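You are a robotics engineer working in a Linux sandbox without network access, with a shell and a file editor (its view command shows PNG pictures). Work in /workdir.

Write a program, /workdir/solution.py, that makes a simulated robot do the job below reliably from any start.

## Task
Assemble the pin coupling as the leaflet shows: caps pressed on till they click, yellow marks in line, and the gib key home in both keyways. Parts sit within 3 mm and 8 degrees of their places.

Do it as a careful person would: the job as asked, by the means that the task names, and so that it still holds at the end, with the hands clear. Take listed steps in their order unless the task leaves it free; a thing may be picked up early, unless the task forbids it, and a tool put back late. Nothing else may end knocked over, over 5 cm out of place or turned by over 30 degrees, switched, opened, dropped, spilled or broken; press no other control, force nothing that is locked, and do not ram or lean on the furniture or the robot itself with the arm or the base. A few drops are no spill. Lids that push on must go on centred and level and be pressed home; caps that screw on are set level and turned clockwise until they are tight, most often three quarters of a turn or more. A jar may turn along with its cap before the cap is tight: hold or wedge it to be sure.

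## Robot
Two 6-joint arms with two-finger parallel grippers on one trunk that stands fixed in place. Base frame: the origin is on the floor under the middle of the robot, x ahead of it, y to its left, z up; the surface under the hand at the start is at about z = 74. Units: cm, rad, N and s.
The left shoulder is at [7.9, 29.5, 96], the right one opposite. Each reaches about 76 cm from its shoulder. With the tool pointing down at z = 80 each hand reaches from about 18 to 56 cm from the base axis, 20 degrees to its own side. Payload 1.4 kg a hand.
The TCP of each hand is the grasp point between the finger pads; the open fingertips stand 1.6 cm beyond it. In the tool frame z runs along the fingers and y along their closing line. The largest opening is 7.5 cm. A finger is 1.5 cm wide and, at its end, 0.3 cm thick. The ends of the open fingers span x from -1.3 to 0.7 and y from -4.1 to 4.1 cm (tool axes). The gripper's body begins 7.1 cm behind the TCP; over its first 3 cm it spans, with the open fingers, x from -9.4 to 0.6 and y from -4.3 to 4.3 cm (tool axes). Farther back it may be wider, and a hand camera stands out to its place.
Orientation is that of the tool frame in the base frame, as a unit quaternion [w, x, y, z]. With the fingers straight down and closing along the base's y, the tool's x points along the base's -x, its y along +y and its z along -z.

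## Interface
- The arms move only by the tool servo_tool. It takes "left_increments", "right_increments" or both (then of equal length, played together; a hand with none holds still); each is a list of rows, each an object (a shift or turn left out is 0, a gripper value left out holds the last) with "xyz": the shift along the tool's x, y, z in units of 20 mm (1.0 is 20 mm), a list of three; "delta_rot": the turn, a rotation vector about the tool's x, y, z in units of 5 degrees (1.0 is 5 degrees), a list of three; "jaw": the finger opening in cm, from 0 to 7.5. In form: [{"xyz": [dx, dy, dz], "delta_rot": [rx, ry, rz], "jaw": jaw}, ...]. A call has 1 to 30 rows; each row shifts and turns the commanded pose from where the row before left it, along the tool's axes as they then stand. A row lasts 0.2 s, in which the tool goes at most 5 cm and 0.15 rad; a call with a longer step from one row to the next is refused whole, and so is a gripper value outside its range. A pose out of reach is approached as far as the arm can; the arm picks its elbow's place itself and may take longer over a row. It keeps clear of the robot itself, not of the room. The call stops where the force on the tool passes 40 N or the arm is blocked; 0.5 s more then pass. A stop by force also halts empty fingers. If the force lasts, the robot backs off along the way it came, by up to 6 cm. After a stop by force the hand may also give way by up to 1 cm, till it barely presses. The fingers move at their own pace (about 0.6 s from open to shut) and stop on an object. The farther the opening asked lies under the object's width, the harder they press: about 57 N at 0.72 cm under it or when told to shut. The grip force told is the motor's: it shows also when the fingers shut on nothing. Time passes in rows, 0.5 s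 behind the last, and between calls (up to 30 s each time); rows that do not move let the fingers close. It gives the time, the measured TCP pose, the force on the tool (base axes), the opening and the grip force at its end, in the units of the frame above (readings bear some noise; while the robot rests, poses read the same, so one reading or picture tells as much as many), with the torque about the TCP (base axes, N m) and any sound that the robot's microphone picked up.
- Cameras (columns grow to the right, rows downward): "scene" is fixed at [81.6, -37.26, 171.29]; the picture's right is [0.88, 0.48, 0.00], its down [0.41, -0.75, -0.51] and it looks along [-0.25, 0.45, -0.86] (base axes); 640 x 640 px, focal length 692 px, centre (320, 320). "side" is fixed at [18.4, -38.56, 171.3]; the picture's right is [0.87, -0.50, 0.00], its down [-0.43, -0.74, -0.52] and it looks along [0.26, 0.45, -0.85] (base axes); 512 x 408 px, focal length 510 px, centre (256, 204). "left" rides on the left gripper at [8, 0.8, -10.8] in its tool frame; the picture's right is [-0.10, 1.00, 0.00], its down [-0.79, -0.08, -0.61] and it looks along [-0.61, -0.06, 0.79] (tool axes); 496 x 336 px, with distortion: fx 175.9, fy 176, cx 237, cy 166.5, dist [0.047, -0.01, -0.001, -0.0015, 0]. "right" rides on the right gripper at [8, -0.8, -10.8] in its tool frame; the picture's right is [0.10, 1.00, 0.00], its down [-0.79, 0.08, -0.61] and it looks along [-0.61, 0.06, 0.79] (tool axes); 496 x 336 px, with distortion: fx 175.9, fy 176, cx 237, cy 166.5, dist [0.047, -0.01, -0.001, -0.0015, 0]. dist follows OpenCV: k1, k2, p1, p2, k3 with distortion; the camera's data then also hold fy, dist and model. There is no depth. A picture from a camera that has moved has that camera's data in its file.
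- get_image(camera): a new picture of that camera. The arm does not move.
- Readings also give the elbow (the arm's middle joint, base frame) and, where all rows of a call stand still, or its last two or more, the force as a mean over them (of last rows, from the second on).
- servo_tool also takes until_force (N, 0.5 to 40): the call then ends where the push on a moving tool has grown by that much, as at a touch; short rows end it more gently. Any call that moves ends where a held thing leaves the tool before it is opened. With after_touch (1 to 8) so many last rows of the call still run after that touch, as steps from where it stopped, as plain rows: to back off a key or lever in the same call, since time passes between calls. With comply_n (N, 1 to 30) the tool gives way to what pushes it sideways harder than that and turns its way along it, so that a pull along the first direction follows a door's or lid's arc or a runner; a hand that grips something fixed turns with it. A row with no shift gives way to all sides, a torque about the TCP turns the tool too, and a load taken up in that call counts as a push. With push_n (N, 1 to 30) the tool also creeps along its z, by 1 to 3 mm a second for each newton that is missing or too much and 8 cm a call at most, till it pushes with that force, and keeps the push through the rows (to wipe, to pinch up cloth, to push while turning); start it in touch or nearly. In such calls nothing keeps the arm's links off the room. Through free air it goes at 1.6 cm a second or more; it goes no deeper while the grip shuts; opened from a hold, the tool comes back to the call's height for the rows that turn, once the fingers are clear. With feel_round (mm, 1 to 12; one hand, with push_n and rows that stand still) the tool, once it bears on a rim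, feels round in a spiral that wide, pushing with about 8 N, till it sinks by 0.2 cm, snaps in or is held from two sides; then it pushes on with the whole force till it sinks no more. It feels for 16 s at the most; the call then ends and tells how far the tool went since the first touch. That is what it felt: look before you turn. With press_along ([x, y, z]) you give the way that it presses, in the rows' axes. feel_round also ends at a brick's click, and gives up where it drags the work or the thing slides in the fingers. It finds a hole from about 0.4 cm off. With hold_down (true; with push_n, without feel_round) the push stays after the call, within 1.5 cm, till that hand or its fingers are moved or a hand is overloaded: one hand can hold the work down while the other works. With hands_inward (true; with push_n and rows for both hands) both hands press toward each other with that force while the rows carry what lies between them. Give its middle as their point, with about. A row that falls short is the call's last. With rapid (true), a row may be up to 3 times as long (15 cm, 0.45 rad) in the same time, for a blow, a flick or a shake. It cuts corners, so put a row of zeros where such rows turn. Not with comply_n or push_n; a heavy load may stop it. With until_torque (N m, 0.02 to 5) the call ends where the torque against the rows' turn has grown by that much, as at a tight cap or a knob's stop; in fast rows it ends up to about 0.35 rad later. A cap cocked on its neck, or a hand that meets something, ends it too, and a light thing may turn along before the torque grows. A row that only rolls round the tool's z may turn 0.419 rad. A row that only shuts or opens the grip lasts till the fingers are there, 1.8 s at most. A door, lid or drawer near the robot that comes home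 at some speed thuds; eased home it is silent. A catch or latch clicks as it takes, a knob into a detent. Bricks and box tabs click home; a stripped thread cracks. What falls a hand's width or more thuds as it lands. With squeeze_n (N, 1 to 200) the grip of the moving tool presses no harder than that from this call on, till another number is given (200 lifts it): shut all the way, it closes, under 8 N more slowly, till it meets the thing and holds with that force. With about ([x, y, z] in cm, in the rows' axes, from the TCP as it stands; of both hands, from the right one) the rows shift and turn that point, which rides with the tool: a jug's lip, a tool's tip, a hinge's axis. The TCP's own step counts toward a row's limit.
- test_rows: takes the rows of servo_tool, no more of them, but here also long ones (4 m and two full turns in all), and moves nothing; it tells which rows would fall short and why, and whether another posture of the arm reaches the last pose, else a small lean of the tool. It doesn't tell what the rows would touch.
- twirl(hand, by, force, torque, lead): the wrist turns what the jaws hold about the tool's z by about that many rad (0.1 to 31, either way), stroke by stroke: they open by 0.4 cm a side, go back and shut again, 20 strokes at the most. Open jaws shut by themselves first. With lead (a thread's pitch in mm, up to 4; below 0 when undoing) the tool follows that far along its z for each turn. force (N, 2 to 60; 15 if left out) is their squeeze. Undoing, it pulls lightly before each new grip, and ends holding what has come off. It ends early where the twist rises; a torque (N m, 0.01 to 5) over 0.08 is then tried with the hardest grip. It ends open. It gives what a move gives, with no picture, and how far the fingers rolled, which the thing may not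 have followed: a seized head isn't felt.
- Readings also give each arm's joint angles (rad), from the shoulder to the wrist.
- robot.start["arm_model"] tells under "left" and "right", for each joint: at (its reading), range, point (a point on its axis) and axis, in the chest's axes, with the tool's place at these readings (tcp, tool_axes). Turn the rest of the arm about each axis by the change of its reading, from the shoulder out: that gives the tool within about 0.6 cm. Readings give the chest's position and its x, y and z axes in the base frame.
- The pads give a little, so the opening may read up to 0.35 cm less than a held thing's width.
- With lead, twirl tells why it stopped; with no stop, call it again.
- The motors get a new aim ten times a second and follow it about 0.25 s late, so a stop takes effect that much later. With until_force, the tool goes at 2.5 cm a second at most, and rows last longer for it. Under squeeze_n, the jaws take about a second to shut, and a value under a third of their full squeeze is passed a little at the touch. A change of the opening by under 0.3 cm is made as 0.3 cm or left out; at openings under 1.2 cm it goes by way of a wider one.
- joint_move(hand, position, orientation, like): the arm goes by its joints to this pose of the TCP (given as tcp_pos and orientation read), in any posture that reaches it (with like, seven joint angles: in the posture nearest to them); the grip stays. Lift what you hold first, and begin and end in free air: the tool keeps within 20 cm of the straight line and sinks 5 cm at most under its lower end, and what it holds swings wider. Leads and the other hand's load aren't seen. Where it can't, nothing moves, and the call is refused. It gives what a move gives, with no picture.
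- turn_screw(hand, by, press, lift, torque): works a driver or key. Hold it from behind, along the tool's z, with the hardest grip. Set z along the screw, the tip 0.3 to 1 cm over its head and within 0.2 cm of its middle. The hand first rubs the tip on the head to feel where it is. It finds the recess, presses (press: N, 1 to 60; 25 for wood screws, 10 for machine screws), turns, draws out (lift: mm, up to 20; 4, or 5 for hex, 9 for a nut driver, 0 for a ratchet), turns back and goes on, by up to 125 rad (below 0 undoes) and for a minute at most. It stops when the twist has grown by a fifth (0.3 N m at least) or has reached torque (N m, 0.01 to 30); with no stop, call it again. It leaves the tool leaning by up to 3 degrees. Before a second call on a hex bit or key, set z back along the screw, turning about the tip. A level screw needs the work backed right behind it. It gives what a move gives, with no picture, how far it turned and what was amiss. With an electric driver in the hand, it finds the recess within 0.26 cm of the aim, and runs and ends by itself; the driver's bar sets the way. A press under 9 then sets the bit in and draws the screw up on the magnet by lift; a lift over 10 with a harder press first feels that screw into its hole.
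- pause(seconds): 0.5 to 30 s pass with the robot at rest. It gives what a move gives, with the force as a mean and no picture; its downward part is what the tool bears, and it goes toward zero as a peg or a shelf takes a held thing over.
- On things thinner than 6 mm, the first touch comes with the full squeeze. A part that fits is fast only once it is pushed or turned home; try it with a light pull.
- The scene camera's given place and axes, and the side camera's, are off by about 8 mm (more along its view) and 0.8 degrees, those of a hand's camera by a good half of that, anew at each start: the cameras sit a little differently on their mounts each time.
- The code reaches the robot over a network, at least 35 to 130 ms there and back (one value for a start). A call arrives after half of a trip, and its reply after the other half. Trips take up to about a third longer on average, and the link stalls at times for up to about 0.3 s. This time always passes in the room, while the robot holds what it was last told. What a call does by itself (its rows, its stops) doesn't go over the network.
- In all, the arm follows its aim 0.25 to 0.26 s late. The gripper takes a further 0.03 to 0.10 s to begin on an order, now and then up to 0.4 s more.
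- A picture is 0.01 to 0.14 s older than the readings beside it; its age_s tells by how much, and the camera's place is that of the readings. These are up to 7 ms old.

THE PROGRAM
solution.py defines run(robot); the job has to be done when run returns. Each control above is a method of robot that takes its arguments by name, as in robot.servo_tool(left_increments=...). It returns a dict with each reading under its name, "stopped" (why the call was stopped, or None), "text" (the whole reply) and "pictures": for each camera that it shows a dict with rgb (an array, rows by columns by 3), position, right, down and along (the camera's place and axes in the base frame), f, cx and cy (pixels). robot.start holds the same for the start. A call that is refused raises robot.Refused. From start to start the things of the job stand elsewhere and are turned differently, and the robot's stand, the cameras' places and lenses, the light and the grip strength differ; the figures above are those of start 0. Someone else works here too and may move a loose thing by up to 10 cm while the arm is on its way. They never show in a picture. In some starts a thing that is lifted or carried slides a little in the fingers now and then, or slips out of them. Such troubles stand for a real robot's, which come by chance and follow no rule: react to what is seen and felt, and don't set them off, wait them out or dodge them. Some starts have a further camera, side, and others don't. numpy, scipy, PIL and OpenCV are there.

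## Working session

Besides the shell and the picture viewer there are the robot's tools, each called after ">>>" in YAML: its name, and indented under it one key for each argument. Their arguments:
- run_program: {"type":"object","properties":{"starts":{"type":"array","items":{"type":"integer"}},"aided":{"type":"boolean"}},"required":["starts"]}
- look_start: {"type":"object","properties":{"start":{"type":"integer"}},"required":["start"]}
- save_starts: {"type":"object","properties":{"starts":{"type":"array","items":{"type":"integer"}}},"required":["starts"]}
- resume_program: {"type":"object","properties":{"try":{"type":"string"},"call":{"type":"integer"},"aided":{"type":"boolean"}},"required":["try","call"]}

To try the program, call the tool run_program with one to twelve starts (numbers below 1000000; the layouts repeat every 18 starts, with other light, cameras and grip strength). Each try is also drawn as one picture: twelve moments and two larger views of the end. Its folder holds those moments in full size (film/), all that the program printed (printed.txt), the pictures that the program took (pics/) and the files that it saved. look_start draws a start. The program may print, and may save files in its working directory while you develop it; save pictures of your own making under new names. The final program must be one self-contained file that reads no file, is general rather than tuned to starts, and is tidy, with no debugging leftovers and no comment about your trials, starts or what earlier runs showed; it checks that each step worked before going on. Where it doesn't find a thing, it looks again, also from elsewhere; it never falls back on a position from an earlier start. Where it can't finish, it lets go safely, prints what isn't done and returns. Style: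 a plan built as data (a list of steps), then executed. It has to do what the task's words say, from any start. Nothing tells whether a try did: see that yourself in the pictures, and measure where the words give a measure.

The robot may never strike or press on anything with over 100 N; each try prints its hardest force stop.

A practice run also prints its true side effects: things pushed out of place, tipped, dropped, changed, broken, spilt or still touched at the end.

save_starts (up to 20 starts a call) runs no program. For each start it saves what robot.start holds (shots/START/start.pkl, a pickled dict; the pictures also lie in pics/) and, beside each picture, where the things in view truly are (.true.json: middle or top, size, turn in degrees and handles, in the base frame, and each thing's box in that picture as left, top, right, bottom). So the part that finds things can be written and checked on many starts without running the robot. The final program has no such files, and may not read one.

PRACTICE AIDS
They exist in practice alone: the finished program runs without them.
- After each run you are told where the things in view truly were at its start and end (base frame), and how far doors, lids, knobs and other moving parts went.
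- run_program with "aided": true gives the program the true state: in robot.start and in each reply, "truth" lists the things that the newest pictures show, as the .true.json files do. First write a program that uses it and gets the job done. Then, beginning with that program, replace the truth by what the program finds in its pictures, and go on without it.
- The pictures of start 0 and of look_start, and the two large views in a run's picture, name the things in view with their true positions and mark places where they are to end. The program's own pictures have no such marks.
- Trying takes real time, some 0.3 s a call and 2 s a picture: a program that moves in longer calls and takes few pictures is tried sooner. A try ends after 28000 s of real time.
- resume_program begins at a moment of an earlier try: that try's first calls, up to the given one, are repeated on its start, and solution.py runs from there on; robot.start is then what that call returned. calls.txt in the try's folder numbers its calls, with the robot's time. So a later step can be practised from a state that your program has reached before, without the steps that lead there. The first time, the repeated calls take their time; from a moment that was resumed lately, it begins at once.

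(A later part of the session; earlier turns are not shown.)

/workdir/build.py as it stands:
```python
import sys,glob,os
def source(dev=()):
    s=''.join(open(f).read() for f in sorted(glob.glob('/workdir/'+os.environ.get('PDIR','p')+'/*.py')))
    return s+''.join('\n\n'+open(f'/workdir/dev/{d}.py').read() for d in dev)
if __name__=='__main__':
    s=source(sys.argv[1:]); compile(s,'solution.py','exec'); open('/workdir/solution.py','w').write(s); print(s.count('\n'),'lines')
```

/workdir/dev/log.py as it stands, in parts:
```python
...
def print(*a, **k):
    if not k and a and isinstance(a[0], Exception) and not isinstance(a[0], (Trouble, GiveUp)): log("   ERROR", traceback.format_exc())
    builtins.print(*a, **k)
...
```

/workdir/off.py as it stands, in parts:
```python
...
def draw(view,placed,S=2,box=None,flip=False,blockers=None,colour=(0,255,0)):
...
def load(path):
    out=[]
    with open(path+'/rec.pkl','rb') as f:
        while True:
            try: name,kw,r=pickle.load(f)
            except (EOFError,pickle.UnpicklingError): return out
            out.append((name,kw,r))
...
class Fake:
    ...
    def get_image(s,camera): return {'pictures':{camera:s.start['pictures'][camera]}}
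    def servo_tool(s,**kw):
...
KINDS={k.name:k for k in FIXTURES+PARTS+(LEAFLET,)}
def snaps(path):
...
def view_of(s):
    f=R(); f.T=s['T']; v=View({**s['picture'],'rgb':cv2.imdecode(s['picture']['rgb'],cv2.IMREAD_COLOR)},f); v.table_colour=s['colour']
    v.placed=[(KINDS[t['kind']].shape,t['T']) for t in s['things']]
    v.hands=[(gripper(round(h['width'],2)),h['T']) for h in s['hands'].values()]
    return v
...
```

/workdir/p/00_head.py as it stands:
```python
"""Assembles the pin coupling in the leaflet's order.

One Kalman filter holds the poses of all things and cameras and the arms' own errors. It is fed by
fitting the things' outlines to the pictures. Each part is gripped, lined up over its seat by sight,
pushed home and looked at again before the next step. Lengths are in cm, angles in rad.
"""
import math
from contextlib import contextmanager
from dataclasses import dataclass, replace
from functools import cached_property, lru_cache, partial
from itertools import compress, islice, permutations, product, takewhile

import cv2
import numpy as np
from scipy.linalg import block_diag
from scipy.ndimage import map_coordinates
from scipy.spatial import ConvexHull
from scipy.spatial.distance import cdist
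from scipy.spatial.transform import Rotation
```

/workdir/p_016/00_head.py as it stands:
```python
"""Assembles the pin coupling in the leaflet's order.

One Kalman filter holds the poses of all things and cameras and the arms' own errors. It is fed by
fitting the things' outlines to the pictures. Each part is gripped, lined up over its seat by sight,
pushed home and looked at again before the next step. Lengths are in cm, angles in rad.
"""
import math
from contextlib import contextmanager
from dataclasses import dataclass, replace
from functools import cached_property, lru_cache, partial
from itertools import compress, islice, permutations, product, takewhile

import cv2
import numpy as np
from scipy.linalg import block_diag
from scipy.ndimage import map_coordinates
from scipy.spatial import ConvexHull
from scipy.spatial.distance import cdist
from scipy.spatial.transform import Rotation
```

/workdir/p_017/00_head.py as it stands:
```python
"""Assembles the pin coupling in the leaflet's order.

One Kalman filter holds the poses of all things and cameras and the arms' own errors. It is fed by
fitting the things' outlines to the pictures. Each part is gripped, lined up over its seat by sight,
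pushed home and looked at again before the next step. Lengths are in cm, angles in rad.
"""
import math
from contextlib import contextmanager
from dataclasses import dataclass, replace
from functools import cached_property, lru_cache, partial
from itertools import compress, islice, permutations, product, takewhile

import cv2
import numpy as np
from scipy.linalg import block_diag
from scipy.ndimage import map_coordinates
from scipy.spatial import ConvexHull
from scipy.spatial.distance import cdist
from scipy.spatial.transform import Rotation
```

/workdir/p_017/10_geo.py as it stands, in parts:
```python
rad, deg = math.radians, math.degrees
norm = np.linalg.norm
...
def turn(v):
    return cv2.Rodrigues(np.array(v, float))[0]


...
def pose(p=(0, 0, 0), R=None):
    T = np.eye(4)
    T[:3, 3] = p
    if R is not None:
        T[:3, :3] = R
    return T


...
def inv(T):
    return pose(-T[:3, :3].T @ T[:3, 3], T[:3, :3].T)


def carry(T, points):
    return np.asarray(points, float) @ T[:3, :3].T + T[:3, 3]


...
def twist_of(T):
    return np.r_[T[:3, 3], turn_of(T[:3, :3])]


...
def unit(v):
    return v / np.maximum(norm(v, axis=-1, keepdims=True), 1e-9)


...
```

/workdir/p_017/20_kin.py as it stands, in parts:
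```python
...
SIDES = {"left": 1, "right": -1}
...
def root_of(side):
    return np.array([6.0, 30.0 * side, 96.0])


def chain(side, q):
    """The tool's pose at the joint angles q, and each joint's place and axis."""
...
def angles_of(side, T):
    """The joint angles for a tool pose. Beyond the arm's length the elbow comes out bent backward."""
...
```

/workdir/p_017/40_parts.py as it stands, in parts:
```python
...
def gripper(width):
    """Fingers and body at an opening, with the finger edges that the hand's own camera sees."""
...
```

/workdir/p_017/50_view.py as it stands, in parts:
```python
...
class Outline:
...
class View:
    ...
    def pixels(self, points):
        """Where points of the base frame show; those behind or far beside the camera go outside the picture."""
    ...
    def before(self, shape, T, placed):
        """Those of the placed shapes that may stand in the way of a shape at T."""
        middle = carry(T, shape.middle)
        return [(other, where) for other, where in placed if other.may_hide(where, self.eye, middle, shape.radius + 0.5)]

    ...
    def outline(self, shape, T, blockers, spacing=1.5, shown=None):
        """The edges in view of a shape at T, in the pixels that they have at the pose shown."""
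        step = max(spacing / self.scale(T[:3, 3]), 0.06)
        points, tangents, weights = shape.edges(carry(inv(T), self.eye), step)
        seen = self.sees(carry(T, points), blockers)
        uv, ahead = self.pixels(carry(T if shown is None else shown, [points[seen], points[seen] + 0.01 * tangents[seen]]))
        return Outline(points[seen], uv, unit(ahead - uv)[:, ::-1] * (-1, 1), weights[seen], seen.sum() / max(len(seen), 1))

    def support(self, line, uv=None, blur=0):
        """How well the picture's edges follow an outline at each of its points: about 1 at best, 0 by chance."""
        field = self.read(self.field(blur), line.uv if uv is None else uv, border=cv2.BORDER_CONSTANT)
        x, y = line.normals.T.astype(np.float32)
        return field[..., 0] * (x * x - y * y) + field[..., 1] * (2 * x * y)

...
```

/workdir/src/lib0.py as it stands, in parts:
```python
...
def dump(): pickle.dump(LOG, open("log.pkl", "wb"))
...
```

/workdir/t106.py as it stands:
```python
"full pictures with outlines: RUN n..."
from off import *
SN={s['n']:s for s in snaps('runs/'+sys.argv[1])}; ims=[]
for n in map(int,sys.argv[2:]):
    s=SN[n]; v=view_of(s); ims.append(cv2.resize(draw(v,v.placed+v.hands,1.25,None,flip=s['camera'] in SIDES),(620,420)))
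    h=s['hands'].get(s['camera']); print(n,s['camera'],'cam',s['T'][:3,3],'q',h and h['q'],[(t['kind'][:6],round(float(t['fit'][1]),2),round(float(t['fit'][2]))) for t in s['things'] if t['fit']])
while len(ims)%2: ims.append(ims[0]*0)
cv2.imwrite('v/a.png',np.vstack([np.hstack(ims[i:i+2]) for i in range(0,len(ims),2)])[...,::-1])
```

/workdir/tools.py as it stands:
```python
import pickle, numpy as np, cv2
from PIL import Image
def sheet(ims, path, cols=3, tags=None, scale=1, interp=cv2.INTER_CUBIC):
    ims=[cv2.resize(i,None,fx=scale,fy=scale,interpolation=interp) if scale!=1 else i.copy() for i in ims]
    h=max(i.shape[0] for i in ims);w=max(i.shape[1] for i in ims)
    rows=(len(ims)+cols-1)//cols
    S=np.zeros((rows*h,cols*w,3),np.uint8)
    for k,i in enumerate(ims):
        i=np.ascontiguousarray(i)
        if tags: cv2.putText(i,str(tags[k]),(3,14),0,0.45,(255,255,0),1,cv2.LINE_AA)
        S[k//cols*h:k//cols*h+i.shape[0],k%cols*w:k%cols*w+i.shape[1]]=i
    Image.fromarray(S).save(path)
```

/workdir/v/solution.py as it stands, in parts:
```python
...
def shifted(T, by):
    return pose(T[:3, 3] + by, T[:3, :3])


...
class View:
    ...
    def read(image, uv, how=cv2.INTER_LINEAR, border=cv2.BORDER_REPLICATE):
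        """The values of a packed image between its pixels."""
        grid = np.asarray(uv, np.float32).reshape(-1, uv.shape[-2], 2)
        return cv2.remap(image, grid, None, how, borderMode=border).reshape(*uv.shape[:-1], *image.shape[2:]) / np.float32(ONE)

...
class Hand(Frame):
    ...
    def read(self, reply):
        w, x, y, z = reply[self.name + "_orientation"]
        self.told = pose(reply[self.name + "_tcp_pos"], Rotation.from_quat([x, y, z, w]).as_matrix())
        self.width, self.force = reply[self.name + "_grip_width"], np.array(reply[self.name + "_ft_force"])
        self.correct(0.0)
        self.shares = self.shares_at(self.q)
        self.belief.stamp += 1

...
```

View /workdir/v/a.png

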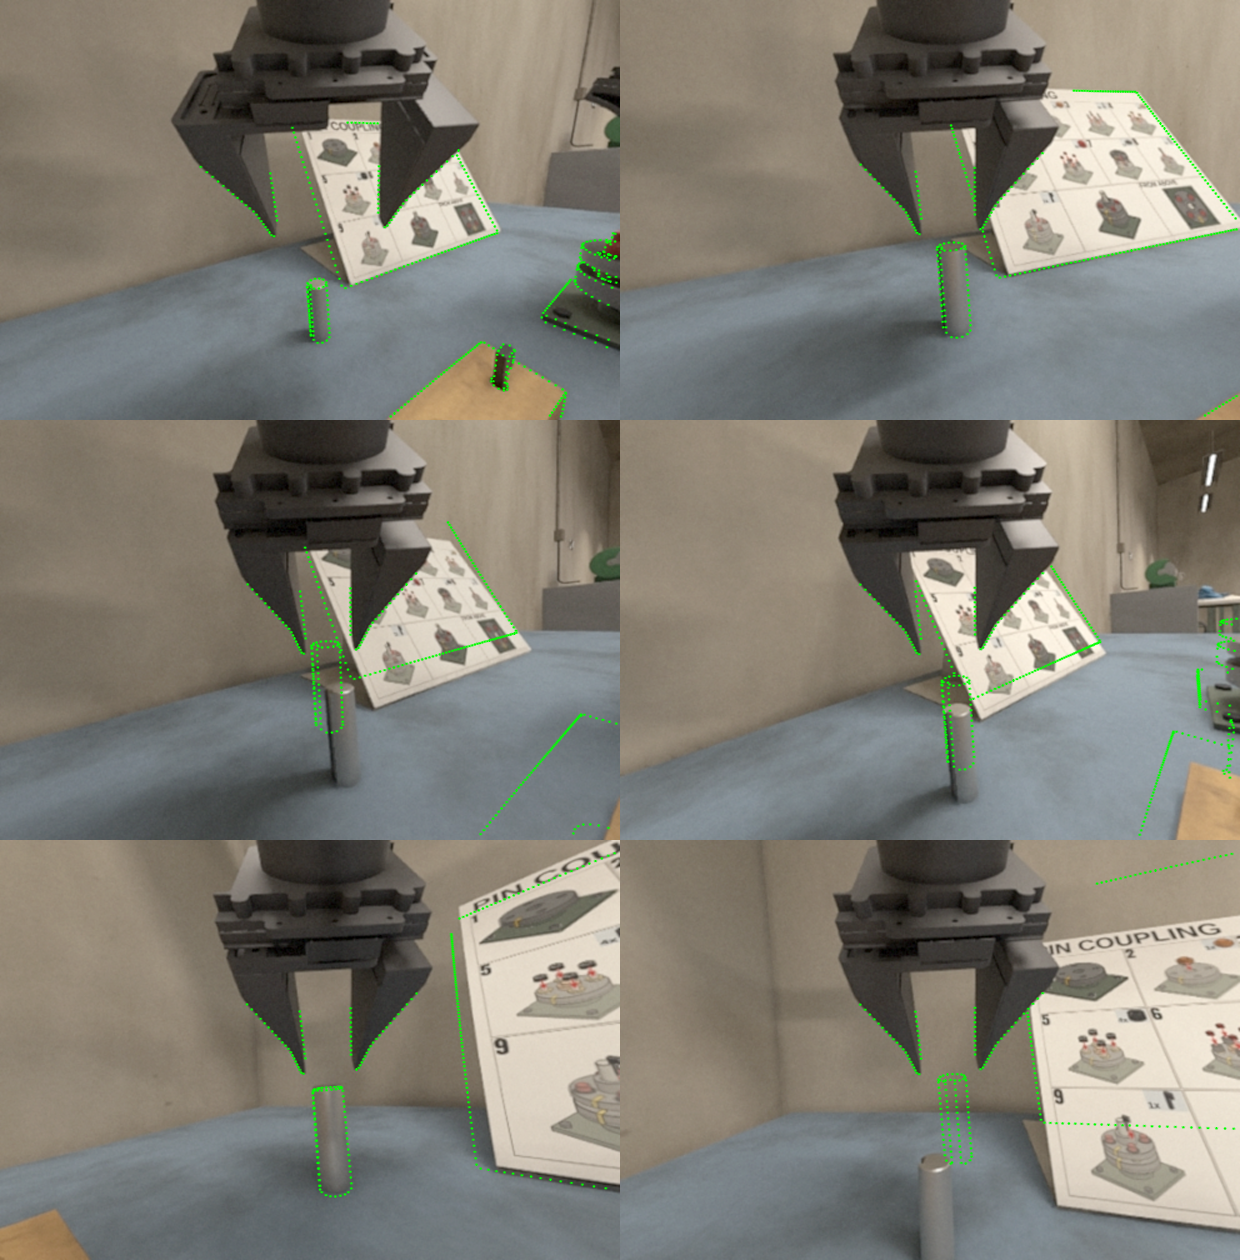

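```bash
cd /workdir && python3 -W ignore t106.py 017_start129 742 743 792 793 | cut -c1-250; python3 -W ignore - <<'E'
from off import *
rec=load('runs/017_start129'); SN={s['n']:s for s in snaps('runs/017_start129')}
for i in list(range(735,746))+list(range(787,794))+[808,810,862]:
    name,kw,r=rec[i]
    if name=='servo_tool' and 'left_increments' in kw:
        s=SN.get(i+1); j=r['left_joint angles']
        print(i,len(kw['left_increments']),r['clock'],r['left_tcp_pos'],'read',np.array(j)[[0,1,3,4,5,6]],'mine',s and s['hands']['left']['q'],s and s['hands']['left']['errors'][:3],r['left_elbow'],r['left_ft_force'])
    elif name=='get_image':
        p=r['pictures'][kw['camera']]; print(i,kw['camera'],np.round(p['position'],2),p.get('age_s'))
E
```

```text
742 left cam [56.88 24.55 83.36] q [-0.17  1.17  0.8   0.5  -0.29 -0.28] []
743 left cam [56.88 24.55 83.36] q [-0.17  1.17  0.8   0.5  -0.29 -0.28] []
792 left cam [58.49 27.66 84.72] q [-0.13  1.17  0.75  0.61 -0.46 -0.49] [('upper ', 0.65, 0)]
793 left cam [58.5  27.67 84.71] q [-0.13  1.17  0.75  0.61 -0.46 -0.49] [('upper ', 0.65, 0)]
735 10 836.0 [63.15, 14.44, 88.17] read [0.3  0.96 0.9  0.67 1.75 0.22] mine [-0.32  0.86  1.04  0.62  0.19  0.23] [-1.76 -0.21  0.61] [28.49, 23.0, 111.21] [-6.3, 2.7, -1.1]
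736 left [50.53 15.34 92.01] 0.022
737 6 837.9 [63.42, 17.98, 88.16] read [ 0.16  0.93  0.95  0.65  1.32 -0.28] mine [-0.17  0.84  1.09  0.6  -0.24 -0.28] [-1.75 -0.21  0.61] [28.88, 26.43, 111.69] [1.9, -0.8, 0.1]
738 left [52.94 25.2  91.84] 0.046
739 5 843.8 [69.12, 15.76, 81.75] read [ 0.2   1.21  0.72  0.47  1.48 -0.09] mine [-0.21  1.09  0.93  0.38 -0.09 -0.09] [-1.75 -0.21  0.61] [32.09, 24.61, 105.41] [2.5, -0.5, 0.1]
740 left [57.12 20.83 84.22] 0.04
741 3 845.2 [68.81, 16.07, 80.32] read [ 0.16  1.35  0.47  0.66  1.27 -0.29] mine [-0.17  1.17  0.8   0.5  -0.29 -0.28] [-1.75 -0.21  0.61] [33.39, 25.59, 101.8] [7.0, -1.7, -1.3]
742 left [58.51 23.87 83.24] 0.036
743 left [58.73 23.84 83.52] 0.022
744 right [ 38.93 -11.76  94.28] 0.025
745 6 847.4 [61.0, 16.37, 89.77] read [0.24 0.95 0.81 0.87 1.56 0.  ] mine [-0.25  0.85  0.97  0.81 -0.    0.01] [-1.75 -0.21  0.62] [28.8, 24.4, 111.39] [-6.3, 1.3, -1.4]
787 5 929.5 [67.67, 16.48, 82.93] read [ 0.14  1.37  0.31  0.85  1.19 -0.4 ] mine None None [33.59, 26.0, 101.29] [3.4, -0.5, -1.1]
788 3 931.0 [68.12, 16.46, 82.7] read [ 0.14  1.37  0.32  0.82  1.18 -0.41] mine None None [33.58, 26.1, 101.2] [1.1, -0.6, -1.0]
789 3 932.0 [68.47, 16.37, 82.64] read [ 0.14  1.38  0.32  0.8   1.17 -0.41] mine [-0.15  1.16  0.74  0.6  -0.39 -0.41] [-1.74 -0.18  0.61] [33.69, 26.09, 101.0] [2.1, 0.2, -1.1]
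790 left [59.15 25.47 85.2 ] 0.026
791 2 933.1 [68.0, 16.67, 81.81] read [ 0.12  1.38  0.34  0.81  1.1  -0.5 ] mine [-0.13  1.17  0.75  0.61 -0.46 -0.49] [-1.74 -0.18  0.61] [33.69, 26.6, 100.88] [1.3, -0.2, -1.1]
792 left [59.52 26.59 84.23] 0.034
793 left [59.51 26.59 84.23] 0.048
808 12 964.4 [69.36, 15.5, 81.66] read [0.37 1.47 0.28 0.7  2.33 0.63] mine [-0.39  1.24  0.72  0.5   0.76  0.65] [-1.74 -0.18  0.62] [32.3, 19.69, 98.8] [-1.3, 0.0, 1.1]
810 2 965.8 [69.24, 15.57, 81.35] read [0.37 1.48 0.28 0.71 2.33 0.64] mine [-0.39  1.24  0.71  0.51  0.76  0.65] [-1.74 -0.18  0.62] [32.29, 19.71, 98.51] [-1.1, -1.2, 0.5]
862 15 1039.4 [68.71, 15.56, 81.31] read [0.29 1.42 0.29 0.78 1.9  0.34] mine [-0.3   1.19  0.72  0.58  0.33  0.35] [-1.73 -0.18  0.63] [32.89, 22.0, 100.02] [-1.9, -0.8, 0.2]
```

View /workdir/v/a.png

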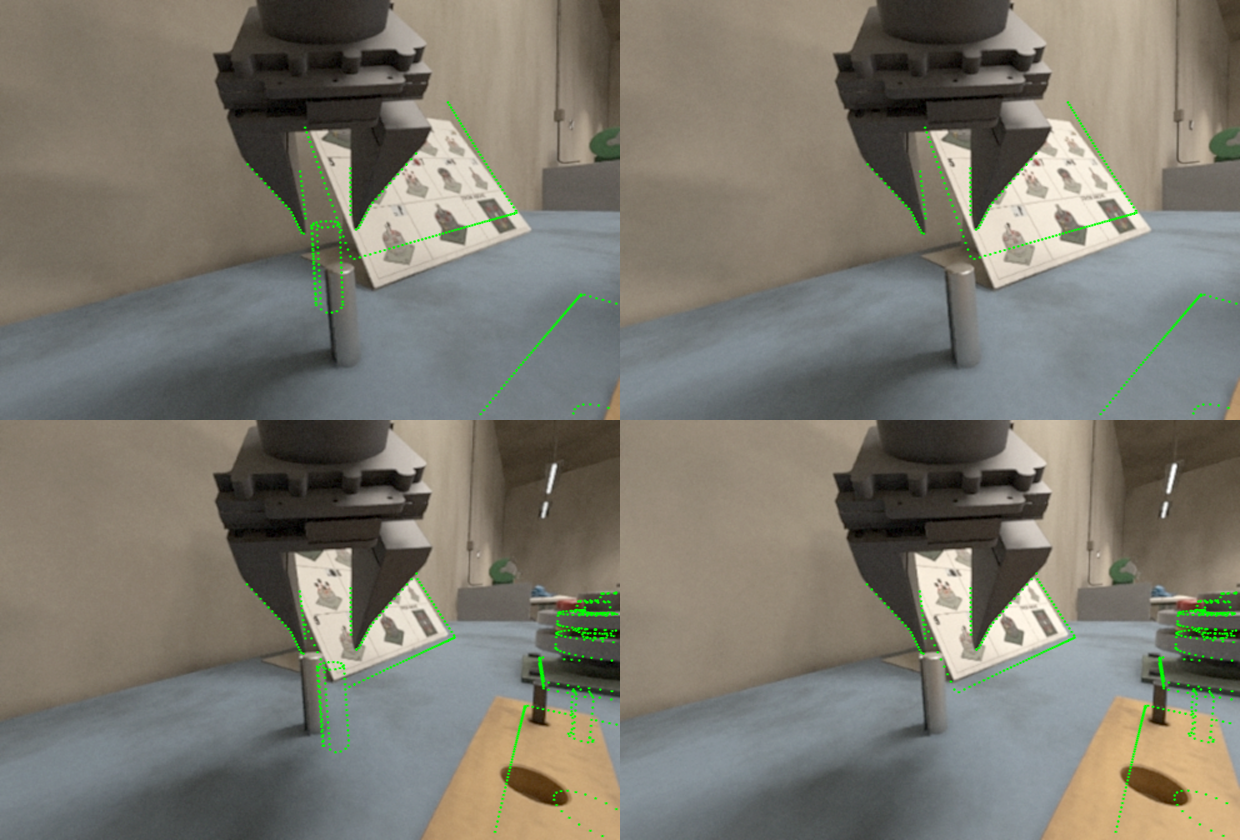

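```bash
cd /workdir && cat > t112.py <<'E'
"real camera pose in displaced pictures: RUN ref n..."
from off import *
from scipy.optimize import minimize
run=sys.argv[1]; SN={s['n']:s for s in snaps('runs/'+run)}; rec=load('runs/'+run); ref=SN[int(sys.argv[2])]; ims=[]
for n in map(int,sys.argv[3:]):
    s=SN[n]; v=view_of(s); cam=s['camera']; side=SIDES[cam]; h=s['hands'][cam]; mount=inv(h['T'])@s['T']
    things=[(KINDS[t['kind']].shape,t['T']) for t in ref['things'] if t['kind'] in('lower half','leaflet','shaft','pin rack','washer rack','key rack','centring piece','pin') and t['state']!='held']
    wr=chain(side,h['true_q'])[1][3]; out=unit((wr-root_of(side))*(1,1,0)); ax=np.cross(Z,out)
    def tool(x): return pose(x[0]*out+x[1]*Z+x[3]*ax)@pose(wr)@pose(R=turn(rad(x[2])*ax+rad(x[4])*Z))@pose(-wr)@h['T']
    fingers=[(gripper(round(h['width'],2)),h['T'])]
    L=[(sh,T,v.outline(sh,T,v.before(sh,T,[x for x in things if x[1] is not T]),3)) for sh,T in things]
    P=np.vstack([carry(T,l.points) for sh,T,l in L]); N=np.vstack([l.normals for _,_,l in L]); Wt=np.concatenate([l.weights/np.sqrt(max(len(l.uv),20)) for _,_,l in L])
    line=Outline(P,None,N,Wt,1)
    def score(x,blur):
        v.frame.T=tool(x)@mount; return v.support(line,v.pixels(P),blur)@Wt
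    G=[np.r_[a,b,c,0,0] for a in np.arange(-3,3.1,.75) for b in np.arange(-5,5.1,.4) for c in np.arange(-14,14.1,1)]
    sc=np.array([score(x,2.0) for x in G]); best=None
    for i in np.argsort(-sc)[:12]:
        x=G[i]
        for blur in (2.0,1.0,0): r=minimize(lambda x:-score(x,blur),x,method='Nelder-Mead',options=dict(initial_simplex=x+np.vstack([np.zeros(5),np.diag([.4,.3,.7,.3,.7])]),maxfev=300)); x=r.x
        if not best or r.fun<best.fun: best=r
    T=tool(best.x); k=max(i for i in range(n) if rec[i][0]=='servo_tool' and cam+'_increments' in rec[i][1]); r=rec[k][2]; j=np.array(r[cam+'_joint angles'])[[1,3,4]]
    print(n,'score %.1f/%.1f'%(-best.fun,score(np.zeros(5),0)),'wrist dr,dz,pitch,side,yaw',best.x.round(1),'tcp',(T-h['T'])[:3,3].round(1),'real q',angles_of(side,T)[1:4],'mine',h['true_q'][1:4],'read',j,flush=True)
    v.frame.T=T@mount; ims.append(cv2.resize(draw(v,things,1,None,flip=True),(400,271)))
while len(ims)%3: ims.append(ims[0]*0)
cv2.imwrite('v/a.png',np.vstack([np.hstack(ims[i:i+3]) for i in range(0,len(ims),3)])[...,::-1])
E
python3 -W ignore t112.py 016_start111 56 50 52 & python3 -W ignore t112.py 017_start129 738 740 742 743 790 792 809 811 863 796 ; wait
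```

```text
740 score 21.0/19.2 wrist dr,dz,pitch,side,yaw [ 0.   0.1  0.3 -0.1  0.4] tcp [-0.1  0.   0.1] real q [1.09 0.93 0.32] mine [1.09 0.94 0.31] read [1.21 0.72 0.47]
50 score 23.8/0.4 wrist dr,dz,pitch,side,yaw [-0.4  3.2 -6.2 -0.1  0.1] tcp [ 1.9 -0.6  4.3] real q [1.12 0.6  0.76] mine [1.15 0.68 0.77] read [1.26 0.45 0.94]
742 score 17.7/-1.3 wrist dr,dz,pitch,side,yaw [ 0.1  2.2 -3.2  0.1  0.4] tcp [ 1.2 -0.   2.9] real q [1.16 0.75 0.45] mine [1.18 0.8  0.43] read [1.35 0.47 0.66]
52 score 28.3/-0.8 wrist dr,dz,pitch,side,yaw [-0.7 -1.7  4.2  0.  -0. ] tcp [-2.   1.  -2.6] real q [0.91 1.23 0.35] mine [0.91 1.14 0.36] read [0.96 1.06 0.45]
743 score 17.6/-1.5 wrist dr,dz,pitch,side,yaw [-0.1  2.2 -3.5  0.1  0.4] tcp [1.2 0.  3. ] real q [1.15 0.77 0.43] mine [1.18 0.8  0.43] read [1.35 0.47 0.66]
790 score 27.2/2.2 wrist dr,dz,pitch,side,yaw [-0.5  1.6 -2.4 -0.2 -0.1] tcp [ 0.3 -0.2  2.1] real q [1.11 0.77 0.5 ] mine [1.16 0.74 0.53] read [1.38 0.32 0.8 ]
792 score 32.7/7.9 wrist dr,dz,pitch,side,yaw [-1.  -0.1  1.5 -0.1 -0.1] tcp [-1.6  0.1 -0.4] real q [1.1  0.9  0.49] mine [1.17 0.76 0.53] read [1.38 0.34 0.81]
809 score 17.6/3.9 wrist dr,dz,pitch,side,yaw [ 1.2  0.   0.1 -0.2  2.8] tcp [ 0.7  0.1 -0. ] real q [1.41 0.36 0.65] mine [1.24 0.72 0.43] read [1.47 0.28 0.7 ]
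811 score 18.7/4.7 wrist dr,dz,pitch,side,yaw [ 0.8 -0.5  0.6  1.   0.7] tcp [ 0.8  0.9 -0.6] real q [1.32 0.58 0.51] mine [1.25 0.72 0.44] read [1.48 0.28 0.71]
863 score 11.0/-2.0 wrist dr,dz,pitch,side,yaw [ 0.2  0.7 -9.5  0.4  1.4] tcp [ 3.3 -0.3  2.9] real q [1.21 0.68 0.39] mine [1.2  0.72 0.51] read [1.42 0.29 0.78]
796 score 24.9/1.4 wrist dr,dz,pitch,side,yaw [-1.2 -4.8 10.1 -0.2  0.8] tcp [-5.2  1.2 -5.9] real q [0.82 1.21 0.73] mine [0.86 0.97 0.77] read [0.95 0.8  0.9 ]
```

View /workdir/v/a.png

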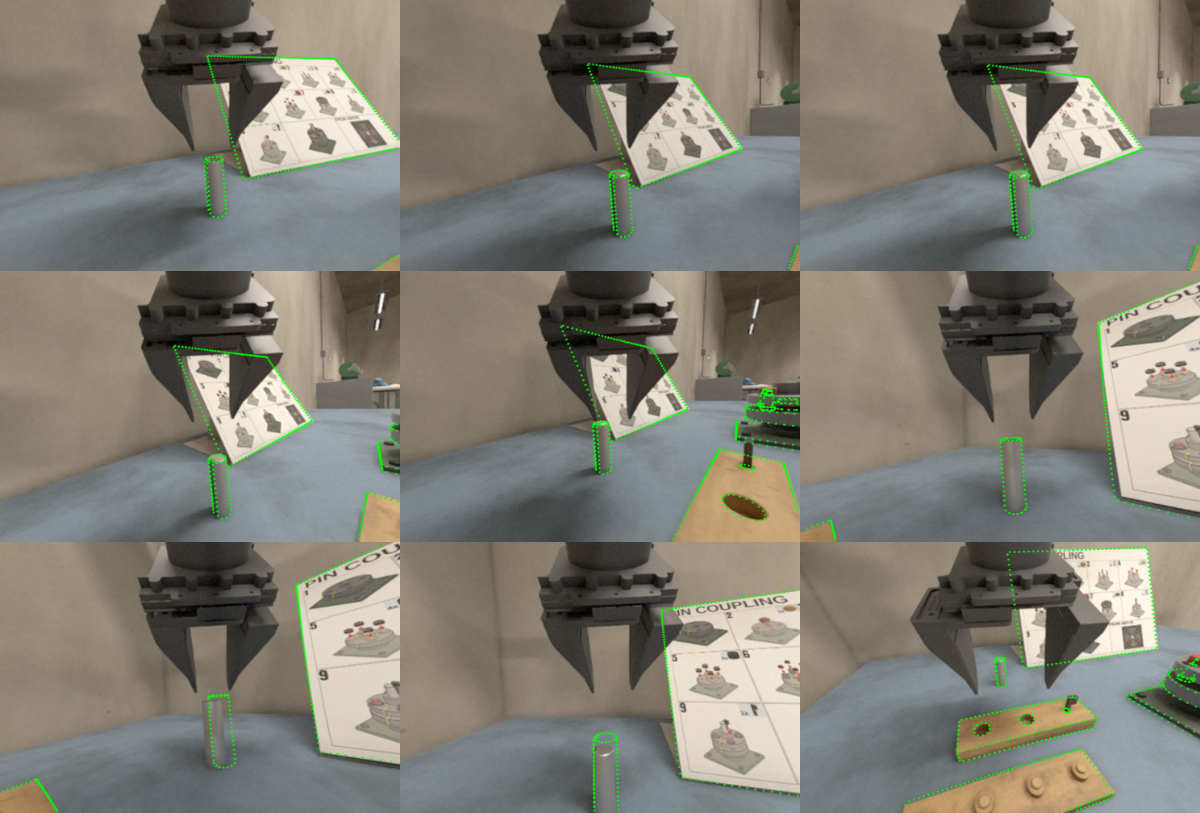

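```bash
cd /workdir && cat dev/rec.py; grep -c pause runs/017_*/calls.txt | tr '\n' ' '; cp solution.py v/solution_017.py; python3 -W ignore - <<'E'
from off import *
rec=load('runs/017_start129')
def told(r):
    w,x,y,z=r['left_orientation']; return pose(r['left_tcp_pos'],Rotation.from_quat([x,y,z,w]).as_matrix())
A,B,C,D=[told(rec[i][2]) for i in (741,745,789,737)]
src=open('p/00_head.py').read()+open('p/10_geo.py').read()+f'''
import pickle
A,B,C,D=[np.array(x) for x in {[T.tolist() for T in (A,B,C,D)]}]
def run(robot):
    out=[]; last=[robot.pause(seconds=0.5)]
    def told():
        r=last[0]; w,x,y,z=r['left_orientation']; return pose(r['left_tcp_pos'],Rotation.from_quat([x,y,z,w]).as_matrix())
    def pic(tag):
        p=robot.get_image(camera='left')['pictures']['left']; r=last[0]
        out.append((tag,{{k:v for k,v in r.items() if k!='pictures'}},{{**p,'rgb':cv2.imencode('.png',p['rgb'])[1]}})); pickle.dump(out,open('probe.pkl','wb'))
    def go(T,n,tag,waits=(0.5,1,2,6)):
        step=twist_of(inv(told())@T); n=max(n,math.ceil(max(norm(step[:3])/4.8,norm(step[3:])/0.145)))
        rows=[{{"xyz": (turn(-i * step[3:] / n) @ step[:3] / n / 2).tolist(),"delta_rot": (np.degrees(step[3:]) / n / 5).tolist()}} for i in range(n)]
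        last[0]=robot.servo_tool(left_increments=rows); pic(tag+' 0')
        for w in waits: last[0]=robot.pause(seconds=w); pic(tag+' '+str(w))
    pic('first')
    up=pose((0,0,2))
    go(up@A,3,'A fast'); go(B,4,'B fast'); go(up@A,4,'A from B'); go(B,30,'B slow',(1,6)); go(up@A,30,'A slow',(1,6))
    go(up@C,4,'C',(1,2,6)); go(D,4,'D from C'); go(B,4,'B from D',(2,))
'''
open('solution.py','w').write(src)
E
```

```text
import pickle, time, traceback, sys
np.set_printoptions(precision=2, suppress=True, linewidth=200)
class Recorder:
    def __init__(s, robot):
        s.robot, s.Refused, s.start, s.f = robot, robot.Refused, robot.start, open("rec.pkl", "wb")
        s.n, s.clock = 0, 0
        s.put("start", {}, robot.start)
    def put(s, name, kw, r):
        r = dict(r)
        s.clock = r.get("clock", s.clock)
        if r.get("pictures"):
            r["pictures"] = {c: {**p, "rgb": cv2.imencode(".png", p["rgb"], [cv2.IMWRITE_PNG_COMPRESSION, 1])[1]} for c, p in r["pictures"].items()}
        pickle.dump((name, kw, r), s.f); s.f.flush()
    def __getattr__(s, name):
        def call(**kw):
            s.n += 1
            try:
                r = getattr(s.robot, name)(**kw)
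            except s.Refused as e:
                s.put(name, kw, {"refused": str(e)}); raise
            s.put(name, kw, r); s.last = r
            return r
        return call
runs/017_start124/calls.txt:0 runs/017_start125/calls.txt:0 runs/017_start126/calls.txt:0 runs/017_start127/calls.txt:0 runs/017_start128/calls.txt:0 runs/017_start129/calls.txt:3 runs/017_start130/calls.txt:0 runs/017_start131/calls.txt:0 runs/017_start132/calls.txt:0 runs/017_start133/calls.txt:0 runs/017_start134/calls.txt:0 runs/017_start135/calls.txt:0 
```

>>> resume_program:
  try: "017_start129"
  call: 740
  aided: true

```text
start 129: the program ran to its end; ended at 944 s after 66 calls; force stops 0; side effects: none; picture: runs/018_start129/film.png
truly, at the start (base frame, cm): drive pin middle [43.6, 11.6, 76.2], turned 29.0 degrees; brass pin washer middle [49.5, 27.3, 76.2], turned -93.0 degrees; rubber buffer middle [34.3, -25.3, 74.8], turned -138.0 degrees; drive pin middle [34.7, 0.8, 76.2], turned 91.0 degrees; brass pin washer middle [49.2, 22.5, 76.2], turned -93.0 degrees; rubber buffer middle [54.7, -42.9, 74.8], turned -160.0 degrees; drive pin middle [68.2, 20.7, 76.2], turned 169.0 degrees; brass pin washer middle [49.0, 17.7, 76.2], turned -93.0 degrees; rubber buffer middle [48.8, -22.7, 74.8], turned -117.0 degrees; drive pin middle [39.2, -22.0, 76.2], turned -147.0 degrees; brass pin washer middle [48.7, 13.0, 76.2], turned -93.0 degrees; rubber buffer middle [33.3, -38.9, 74.8], turned 68.0 degrees; centring piece middle [66.5, 2.2, 75.1], turned 161.0 degrees; upper coupling half middle [60.6, -28.7, 75.7], turned -48.0 degrees; keywayed shaft middle [69.3, 15.5, 77.1], turned 87.0 degrees; gib key middle [56.1, 8.4, 76.5], turned -94.0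 degrees
truly, at the end (base frame, cm): drive pin middle [48.6, -8.6, 80.2], turned 30.0 degrees; rubber buffer middle [53.3, -13.4, 80.9], turned -150.0 degrees; drive pin middle [53.4, -13.4, 80.2], turned 48.0 degrees; rubber buffer middle [48.5, -13.4, 80.9], turned -132.0 degrees; rubber buffer middle [53.3, -8.6, 80.9], turned -98.0 degrees; drive pin middle [53.4, -8.6, 80.2], turned -135.0 degrees; rubber buffer middle [48.5, -8.6, 80.9], turned 83.0 degrees; centring piece middle [51.0, -11.0, 79.7], turned 160.0 degrees; upper coupling half middle [50.9, -11.0, 81.9], turned -90.0 degrees; keywayed shaft middle [69.3, 15.5, 77.1], turned 87.0 degrees; gib key middle [56.1, 8.4, 76.5], turned -94.0 degrees; red retaining cap middle [48.6, -13.4, 82.3], turned -148.0 degrees; red retaining cap middle [53.4, -8.6, 82.3], turned -82.0 degrees; red retaining cap middle [53.4, -13.4, 82.3], turned -105.0 degrees; red retaining cap middle [48.6, -8.6, 82.3], turned -21.0 degrees; shaft block middle [56.5, 15.2, 75.0], turned -94.0 degrees
```

```bash
cd /workdir && cp v/solution_017.py solution.py; cat > t113.py <<'E'
"real pose in the probe's pictures"
from off import *
from scipy.optimize import minimize
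SN={s['n']:s for s in snaps('runs/017_start129')}; ref=SN[738]; h0=ref['hands']['left']; mount=inv(h0['T'])@ref['T']; side=1
things=[(KINDS[t['kind']].shape,t['T']) for t in ref['things'] if t['kind'] in('lower half','leaflet','shaft','pin rack','washer rack','key rack')]
data=pickle.load(open(sys.argv[1]+'/probe.pkl','rb')); part=int(sys.argv[2]); half=(len(data)+1)//2
off=h0['true_q']-h0['q']
for tag,r,p in data[part*half:(part+1)*half]:
    w,x,y,z=r['left_orientation']; told=pose(r['left_tcp_pos'],Rotation.from_quat([x,y,z,w]).as_matrix())
    q=angles_of(side,shifted(told,h0['errors'][:3]))+off; H=chain(side,q)[0]
    v=view_of({**ref,'picture':p,'T':H@mount})
    wr=chain(side,q)[1][3]; out=unit((wr-root_of(side))*(1,1,0)); ax=np.cross(Z,out)
    def tool(x): return pose(x[0]*out+x[1]*Z+x[3]*ax)@pose(wr)@pose(R=turn(rad(x[2])*ax+rad(x[4])*Z))@pose(-wr)@H
    L=[(sh,T,v.outline(sh,T,v.before(sh,T,[x for x in things if x[1] is not T]),3)) for sh,T in things]
    P=np.vstack([carry(T,l.points) for sh,T,l in L]); N=np.vstack([l.normals for _,_,l in L]); Wt=np.concatenate([l.weights/np.sqrt(max(len(l.uv),20)) for _,_,l in L])
    line=Outline(P,None,N,Wt,1)
    def score(x,blur):
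        v.frame.T=tool(x)@mount; return v.support(line,v.pixels(P),blur)@Wt
    G=[np.r_[a,b-.45*c,c,0,0] for a in np.arange(-3,3.1,.75) for b in np.arange(-2,2.1,.4) for c in np.arange(-14,14.1,.7)]
    sc=np.array([score(x,2.0) for x in G]); best=None
    for i in np.argsort(-sc)[:5]:
        x=G[i]
        for blur in (2.0,1.0,0): o=minimize(lambda x:-score(x,blur),x,method='Nelder-Mead',options=dict(initial_simplex=x+np.vstack([np.zeros(5),np.diag([.4,.3,.7,.3,.7])]),maxfev=250)); x=o.x
        if not best or o.fun<best.fun: best=o
    T=tool(best.x); j=np.array(r['left_joint angles'])[[1,3,4]]
    print('%-12s'%tag,r['clock'],'sc %2.0f'%-best.fun,'told',told[:3,3],'real-mine',(T-H)[:3,3].round(1),'pitch %.1f'%best.x[2],'read',j,'real-read',angles_of(side,T)[1:4]-j,'mine-read',q[1:4]-j,flush=True)
E
(python3 -W ignore t113.py runs/018_start129 0 > v/o1.txt & python3 -W ignore t113.py runs/018_start129 1 > v/o2.txt; wait); cat v/o1.txt v/o2.txt | sed 's/  */ /g'
```

```text
first 844.9 sc 21 told [69.12 15.73 81.65] real-mine [-0.1 0.3 0. ] pitch 0.7 read [1.21 0.72 0.47] real-read [-0.11 0.2 -0.14] mine-read [-0.11 0.21 -0.16]
A fast 0 846.1 sc 15 told [68.52 16.14 81.63] real-mine [ 2. -0.3 3. ] pitch -3.1 read [1.39 0.33 0.78] real-read [-0.14 0.19 -0.17] mine-read [-0.22 0.43 -0.27]
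A fast 0.5 847.2 sc 14 told [68.71 16.15 82.01] real-mine [ 2.4 -0.4 5.5] pitch -8.0 read [1.39 0.32 0.78] real-read [-0.27 0.38 -0.32] mine-read [-0.22 0.42 -0.27]
A fast 1 848.8 sc 25 told [68.71 16.14 81.94] real-mine [-1.2 0.3 -0.2] pitch 0.7 read [1.39 0.33 0.78] real-read [-0.29 0.57 -0.33] mine-read [-0.22 0.42 -0.27]
A fast 2 851.4 sc 25 told [68.67 16.16 81.89] real-mine [-1.3 0.3 -0.2] pitch 0.7 read [1.39 0.33 0.78] real-read [-0.29 0.57 -0.33] mine-read [-0.21 0.42 -0.27]
A fast 6 858.0 sc 25 told [68.67 16.16 81.93] real-mine [-1.2 0.3 -0.3] pitch 0.7 read [1.39 0.33 0.78] real-read [-0.28 0.56 -0.33] mine-read [-0.21 0.42 -0.27]
B fast 0 859.4 sc 23 told [61.6 16.11 90.56] real-mine [-4.8 1.3 -4.7] pitch 6.6 read [0.93 0.81 0.84] real-read [-0.19 0.47 -0.23] mine-read [-0.1 0.16 -0.13]
B fast 0.5 860.5 sc 23 told [61.41 16.13 90.08] real-mine [-5.3 2.2 -5.2] pitch 11.5 read [0.94 0.82 0.84] real-read [-0.13 0.37 -0.1 ] mine-read [-0.1 0.17 -0.13]
B fast 1 862.1 sc 28 told [61.2 16.21 89.88] real-mine [-0.6 0.2 -0.9] pitch 1.9 read [0.94 0.83 0.85] real-read [-0.09 0.17 -0.11] mine-read [-0.09 0.16 -0.13]
B fast 2 864.7 sc 26 told [61.31 16.16 90.08] real-mine [0.1 0.1 0. ] pitch 0.5 read [0.94 0.82 0.85] real-read [-0.08 0.13 -0.1 ] mine-read [-0.1 0.16 -0.13]
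B fast 6 871.3 sc 26 told [61.33 16.15 90.1 ] real-mine [-0.1 1. 0.8] pitch 1.4 read [0.94 0.82 0.85] real-read [-0.09 0.1 -0.05] mine-read [-0.1 0.16 -0.13]
A from B 0 872.7 sc 19 told [68.17 16.43 81.77] real-mine [ 1.3 -0.1 2.4] pitch -2.4 read [1.31 0.48 0.71] real-read [-0.15 0.21 -0.17] mine-read [-0.17 0.32 -0.22]
A from B 0.5 873.8 sc 24 told [68.38 16.37 82. ] real-mine [-0. 0.1 0.7] pitch -0.7 read [1.31 0.48 0.7 ] real-read [-0.19 0.35 -0.23] mine-read [-0.16 0.32 -0.22]
A from B 1 875.4 sc 25 told [68.29 16.38 81.84] real-mine [-0.7 0.3 -0.1] pitch 0.6 read [1.31 0.48 0.7 ] real-read [-0.21 0.4 -0.25] mine-read [-0.16 0.32 -0.22]
A from B 2 878.0 sc 25 told [68.29 16.38 81.85] real-mine [-0.8 0.3 -0.1] pitch 0.5 read [1.31 0.48 0.7 ] real-read [-0.21 0.4 -0.25] mine-read [-0.16 0.32 -0.22]
A from B 6 884.6 sc 25 told [68.29 16.38 81.88] real-mine [-0.7 0.2 -0.2] pitch 0.4 read [1.31 0.49 0.7 ] real-read [-0.2 0.4 -0.26] mine-read [-0.16 0.31 -0.21]
B slow 0 891.2 sc 28 told [61.33 16.39 89.74] real-mine [ 0.2 0.2 -0. ] pitch 0.8 read [0.95 0.8 0.86] real-read [-0.07 0.12 -0.09] mine-read [-0.1 0.17 -0.13]
B slow 1 892.8 sc 27 told [61.33 16.38 89.77] real-mine [ 0.1 0.2 -0. ] pitch 0.8 read [0.95 0.8 0.86] real-read [-0.08 0.13 -0.1 ] mine-read [-0.1 0.17 -0.14]
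B slow 6 899.4 sc 27 told [61.32 16.39 89.86] real-mine [ 0.1 0.2 -0. ] pitch 0.8 read [0.95 0.81 0.86] real-read [-0.08 0.13 -0.1 ] mine-read [-0.1 0.17 -0.13]
A slow 0 906.0 sc 18 told [68.26 16.18 81.6 ] real-mine [ 0.9 -0.1 2.9] pitch -3.9 read [1.36 0.38 0.76] real-read [-0.26 0.42 -0.3 ] mine-read [-0.2 0.38 -0.25]
A slow 1 907.6 sc 24 told [68.53 16.13 82.01] real-mine [-1.3 0.2 -0.2] pitch 0.5 read [1.36 0.38 0.75] real-read [-0.27 0.54 -0.33] mine-read [-0.19 0.38 -0.25]
A slow 6 914.2 sc 24 told [68.53 16.14 82.04] real-mine [-1.3 0.2 -0.3] pitch 0.6 read [1.36 0.38 0.75] real-read [-0.27 0.53 -0.32] mine-read [-0.2 0.38 -0.25]
C 0 915.6 sc 25 told [68.85 16.3 84.84] real-mine [-1.1 0.2 -1.1] pitch 2.8 read [1.35 0.31 0.81] real-read [-0.23 0.47 -0.26] mine-read [-0.22 0.43 -0.28]
C 1 917.2 sc 27 told [68.76 16.32 84.88] real-mine [-0.6 0.2 -0.1] pitch 0.5 read [1.35 0.3 0.82] real-read [-0.26 0.51 -0.3 ] mine-read [-0.23 0.44 -0.28]
C 2 919.8 sc 27 told [68.77 16.33 84.88] real-mine [-0.6 0.2 -0. ] pitch 0.3 read [1.35 0.3 0.82] real-read [-0.26 0.51 -0.31] mine-read [-0.23 0.44 -0.28]
C 6 926.4 sc 27 told [68.77 16.33 84.87] real-mine [-0.6 0.2 -0. ] pitch 0.4 read [1.35 0.3 0.82] real-read [-0.27 0.51 -0.31] mine-read [-0.23 0.45 -0.28]
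D from C 0 927.9 sc 24 told [63.63 17.98 88.35] real-mine [-4.8 0.9 -4.1] pitch 5.6 read [0.92 0.97 0.62] real-read [-0.18 0.43 -0.22] mine-read [-0.09 0.15 -0.13]
D from C 0.5 929.0 sc 23 told [63.3 18.09 87.94] real-mine [-4.3 0.9 -5.3] pitch 10.0 read [0.93 0.96 0.64] real-read [-0.08 0.28 -0.09] mine-read [-0.09 0.15 -0.12]
D from C 1 930.6 sc 28 told [63.21 18.1 87.89] real-mine [0.2 0.2 0. ] pitch 0.7 read [0.93 0.96 0.64] real-read [-0.07 0.11 -0.09] mine-read [-0.09 0.15 -0.13]
D from C 2 933.1 sc 27 told [63.36 18.07 88.09] real-mine [0. 0.2 0.1] pitch 0.2 read [0.93 0.96 0.64] real-read [-0.09 0.14 -0.12] mine-read [-0.09 0.15 -0.12]
D from C 6 939.8 sc 27 told [63.38 18.07 88.09] real-mine [0. 0.2 0.1] pitch 0.2 read [0.93 0.96 0.64] real-read [-0.09 0.14 -0.12] mine-read [-0.09 0.15 -0.12]
B from D 0 941.1 sc 29 told [60.84 16.29 89.71] real-mine [0.1 0.1 0.2] pitch 0.7 read [0.96 0.79 0.89] real-read [-0.08 0.12 -0.09] mine-read [-0.1 0.17 -0.13]
B from D 2 943.8 sc 29 told [60.84 16.27 89.73] real-mine [0.1 0.1 0.2] pitch 0.8 read [0.96 0.79 0.89] real-read [-0.07 0.12 -0.09] mine-read [-0.1 0.17 -0.14]
```

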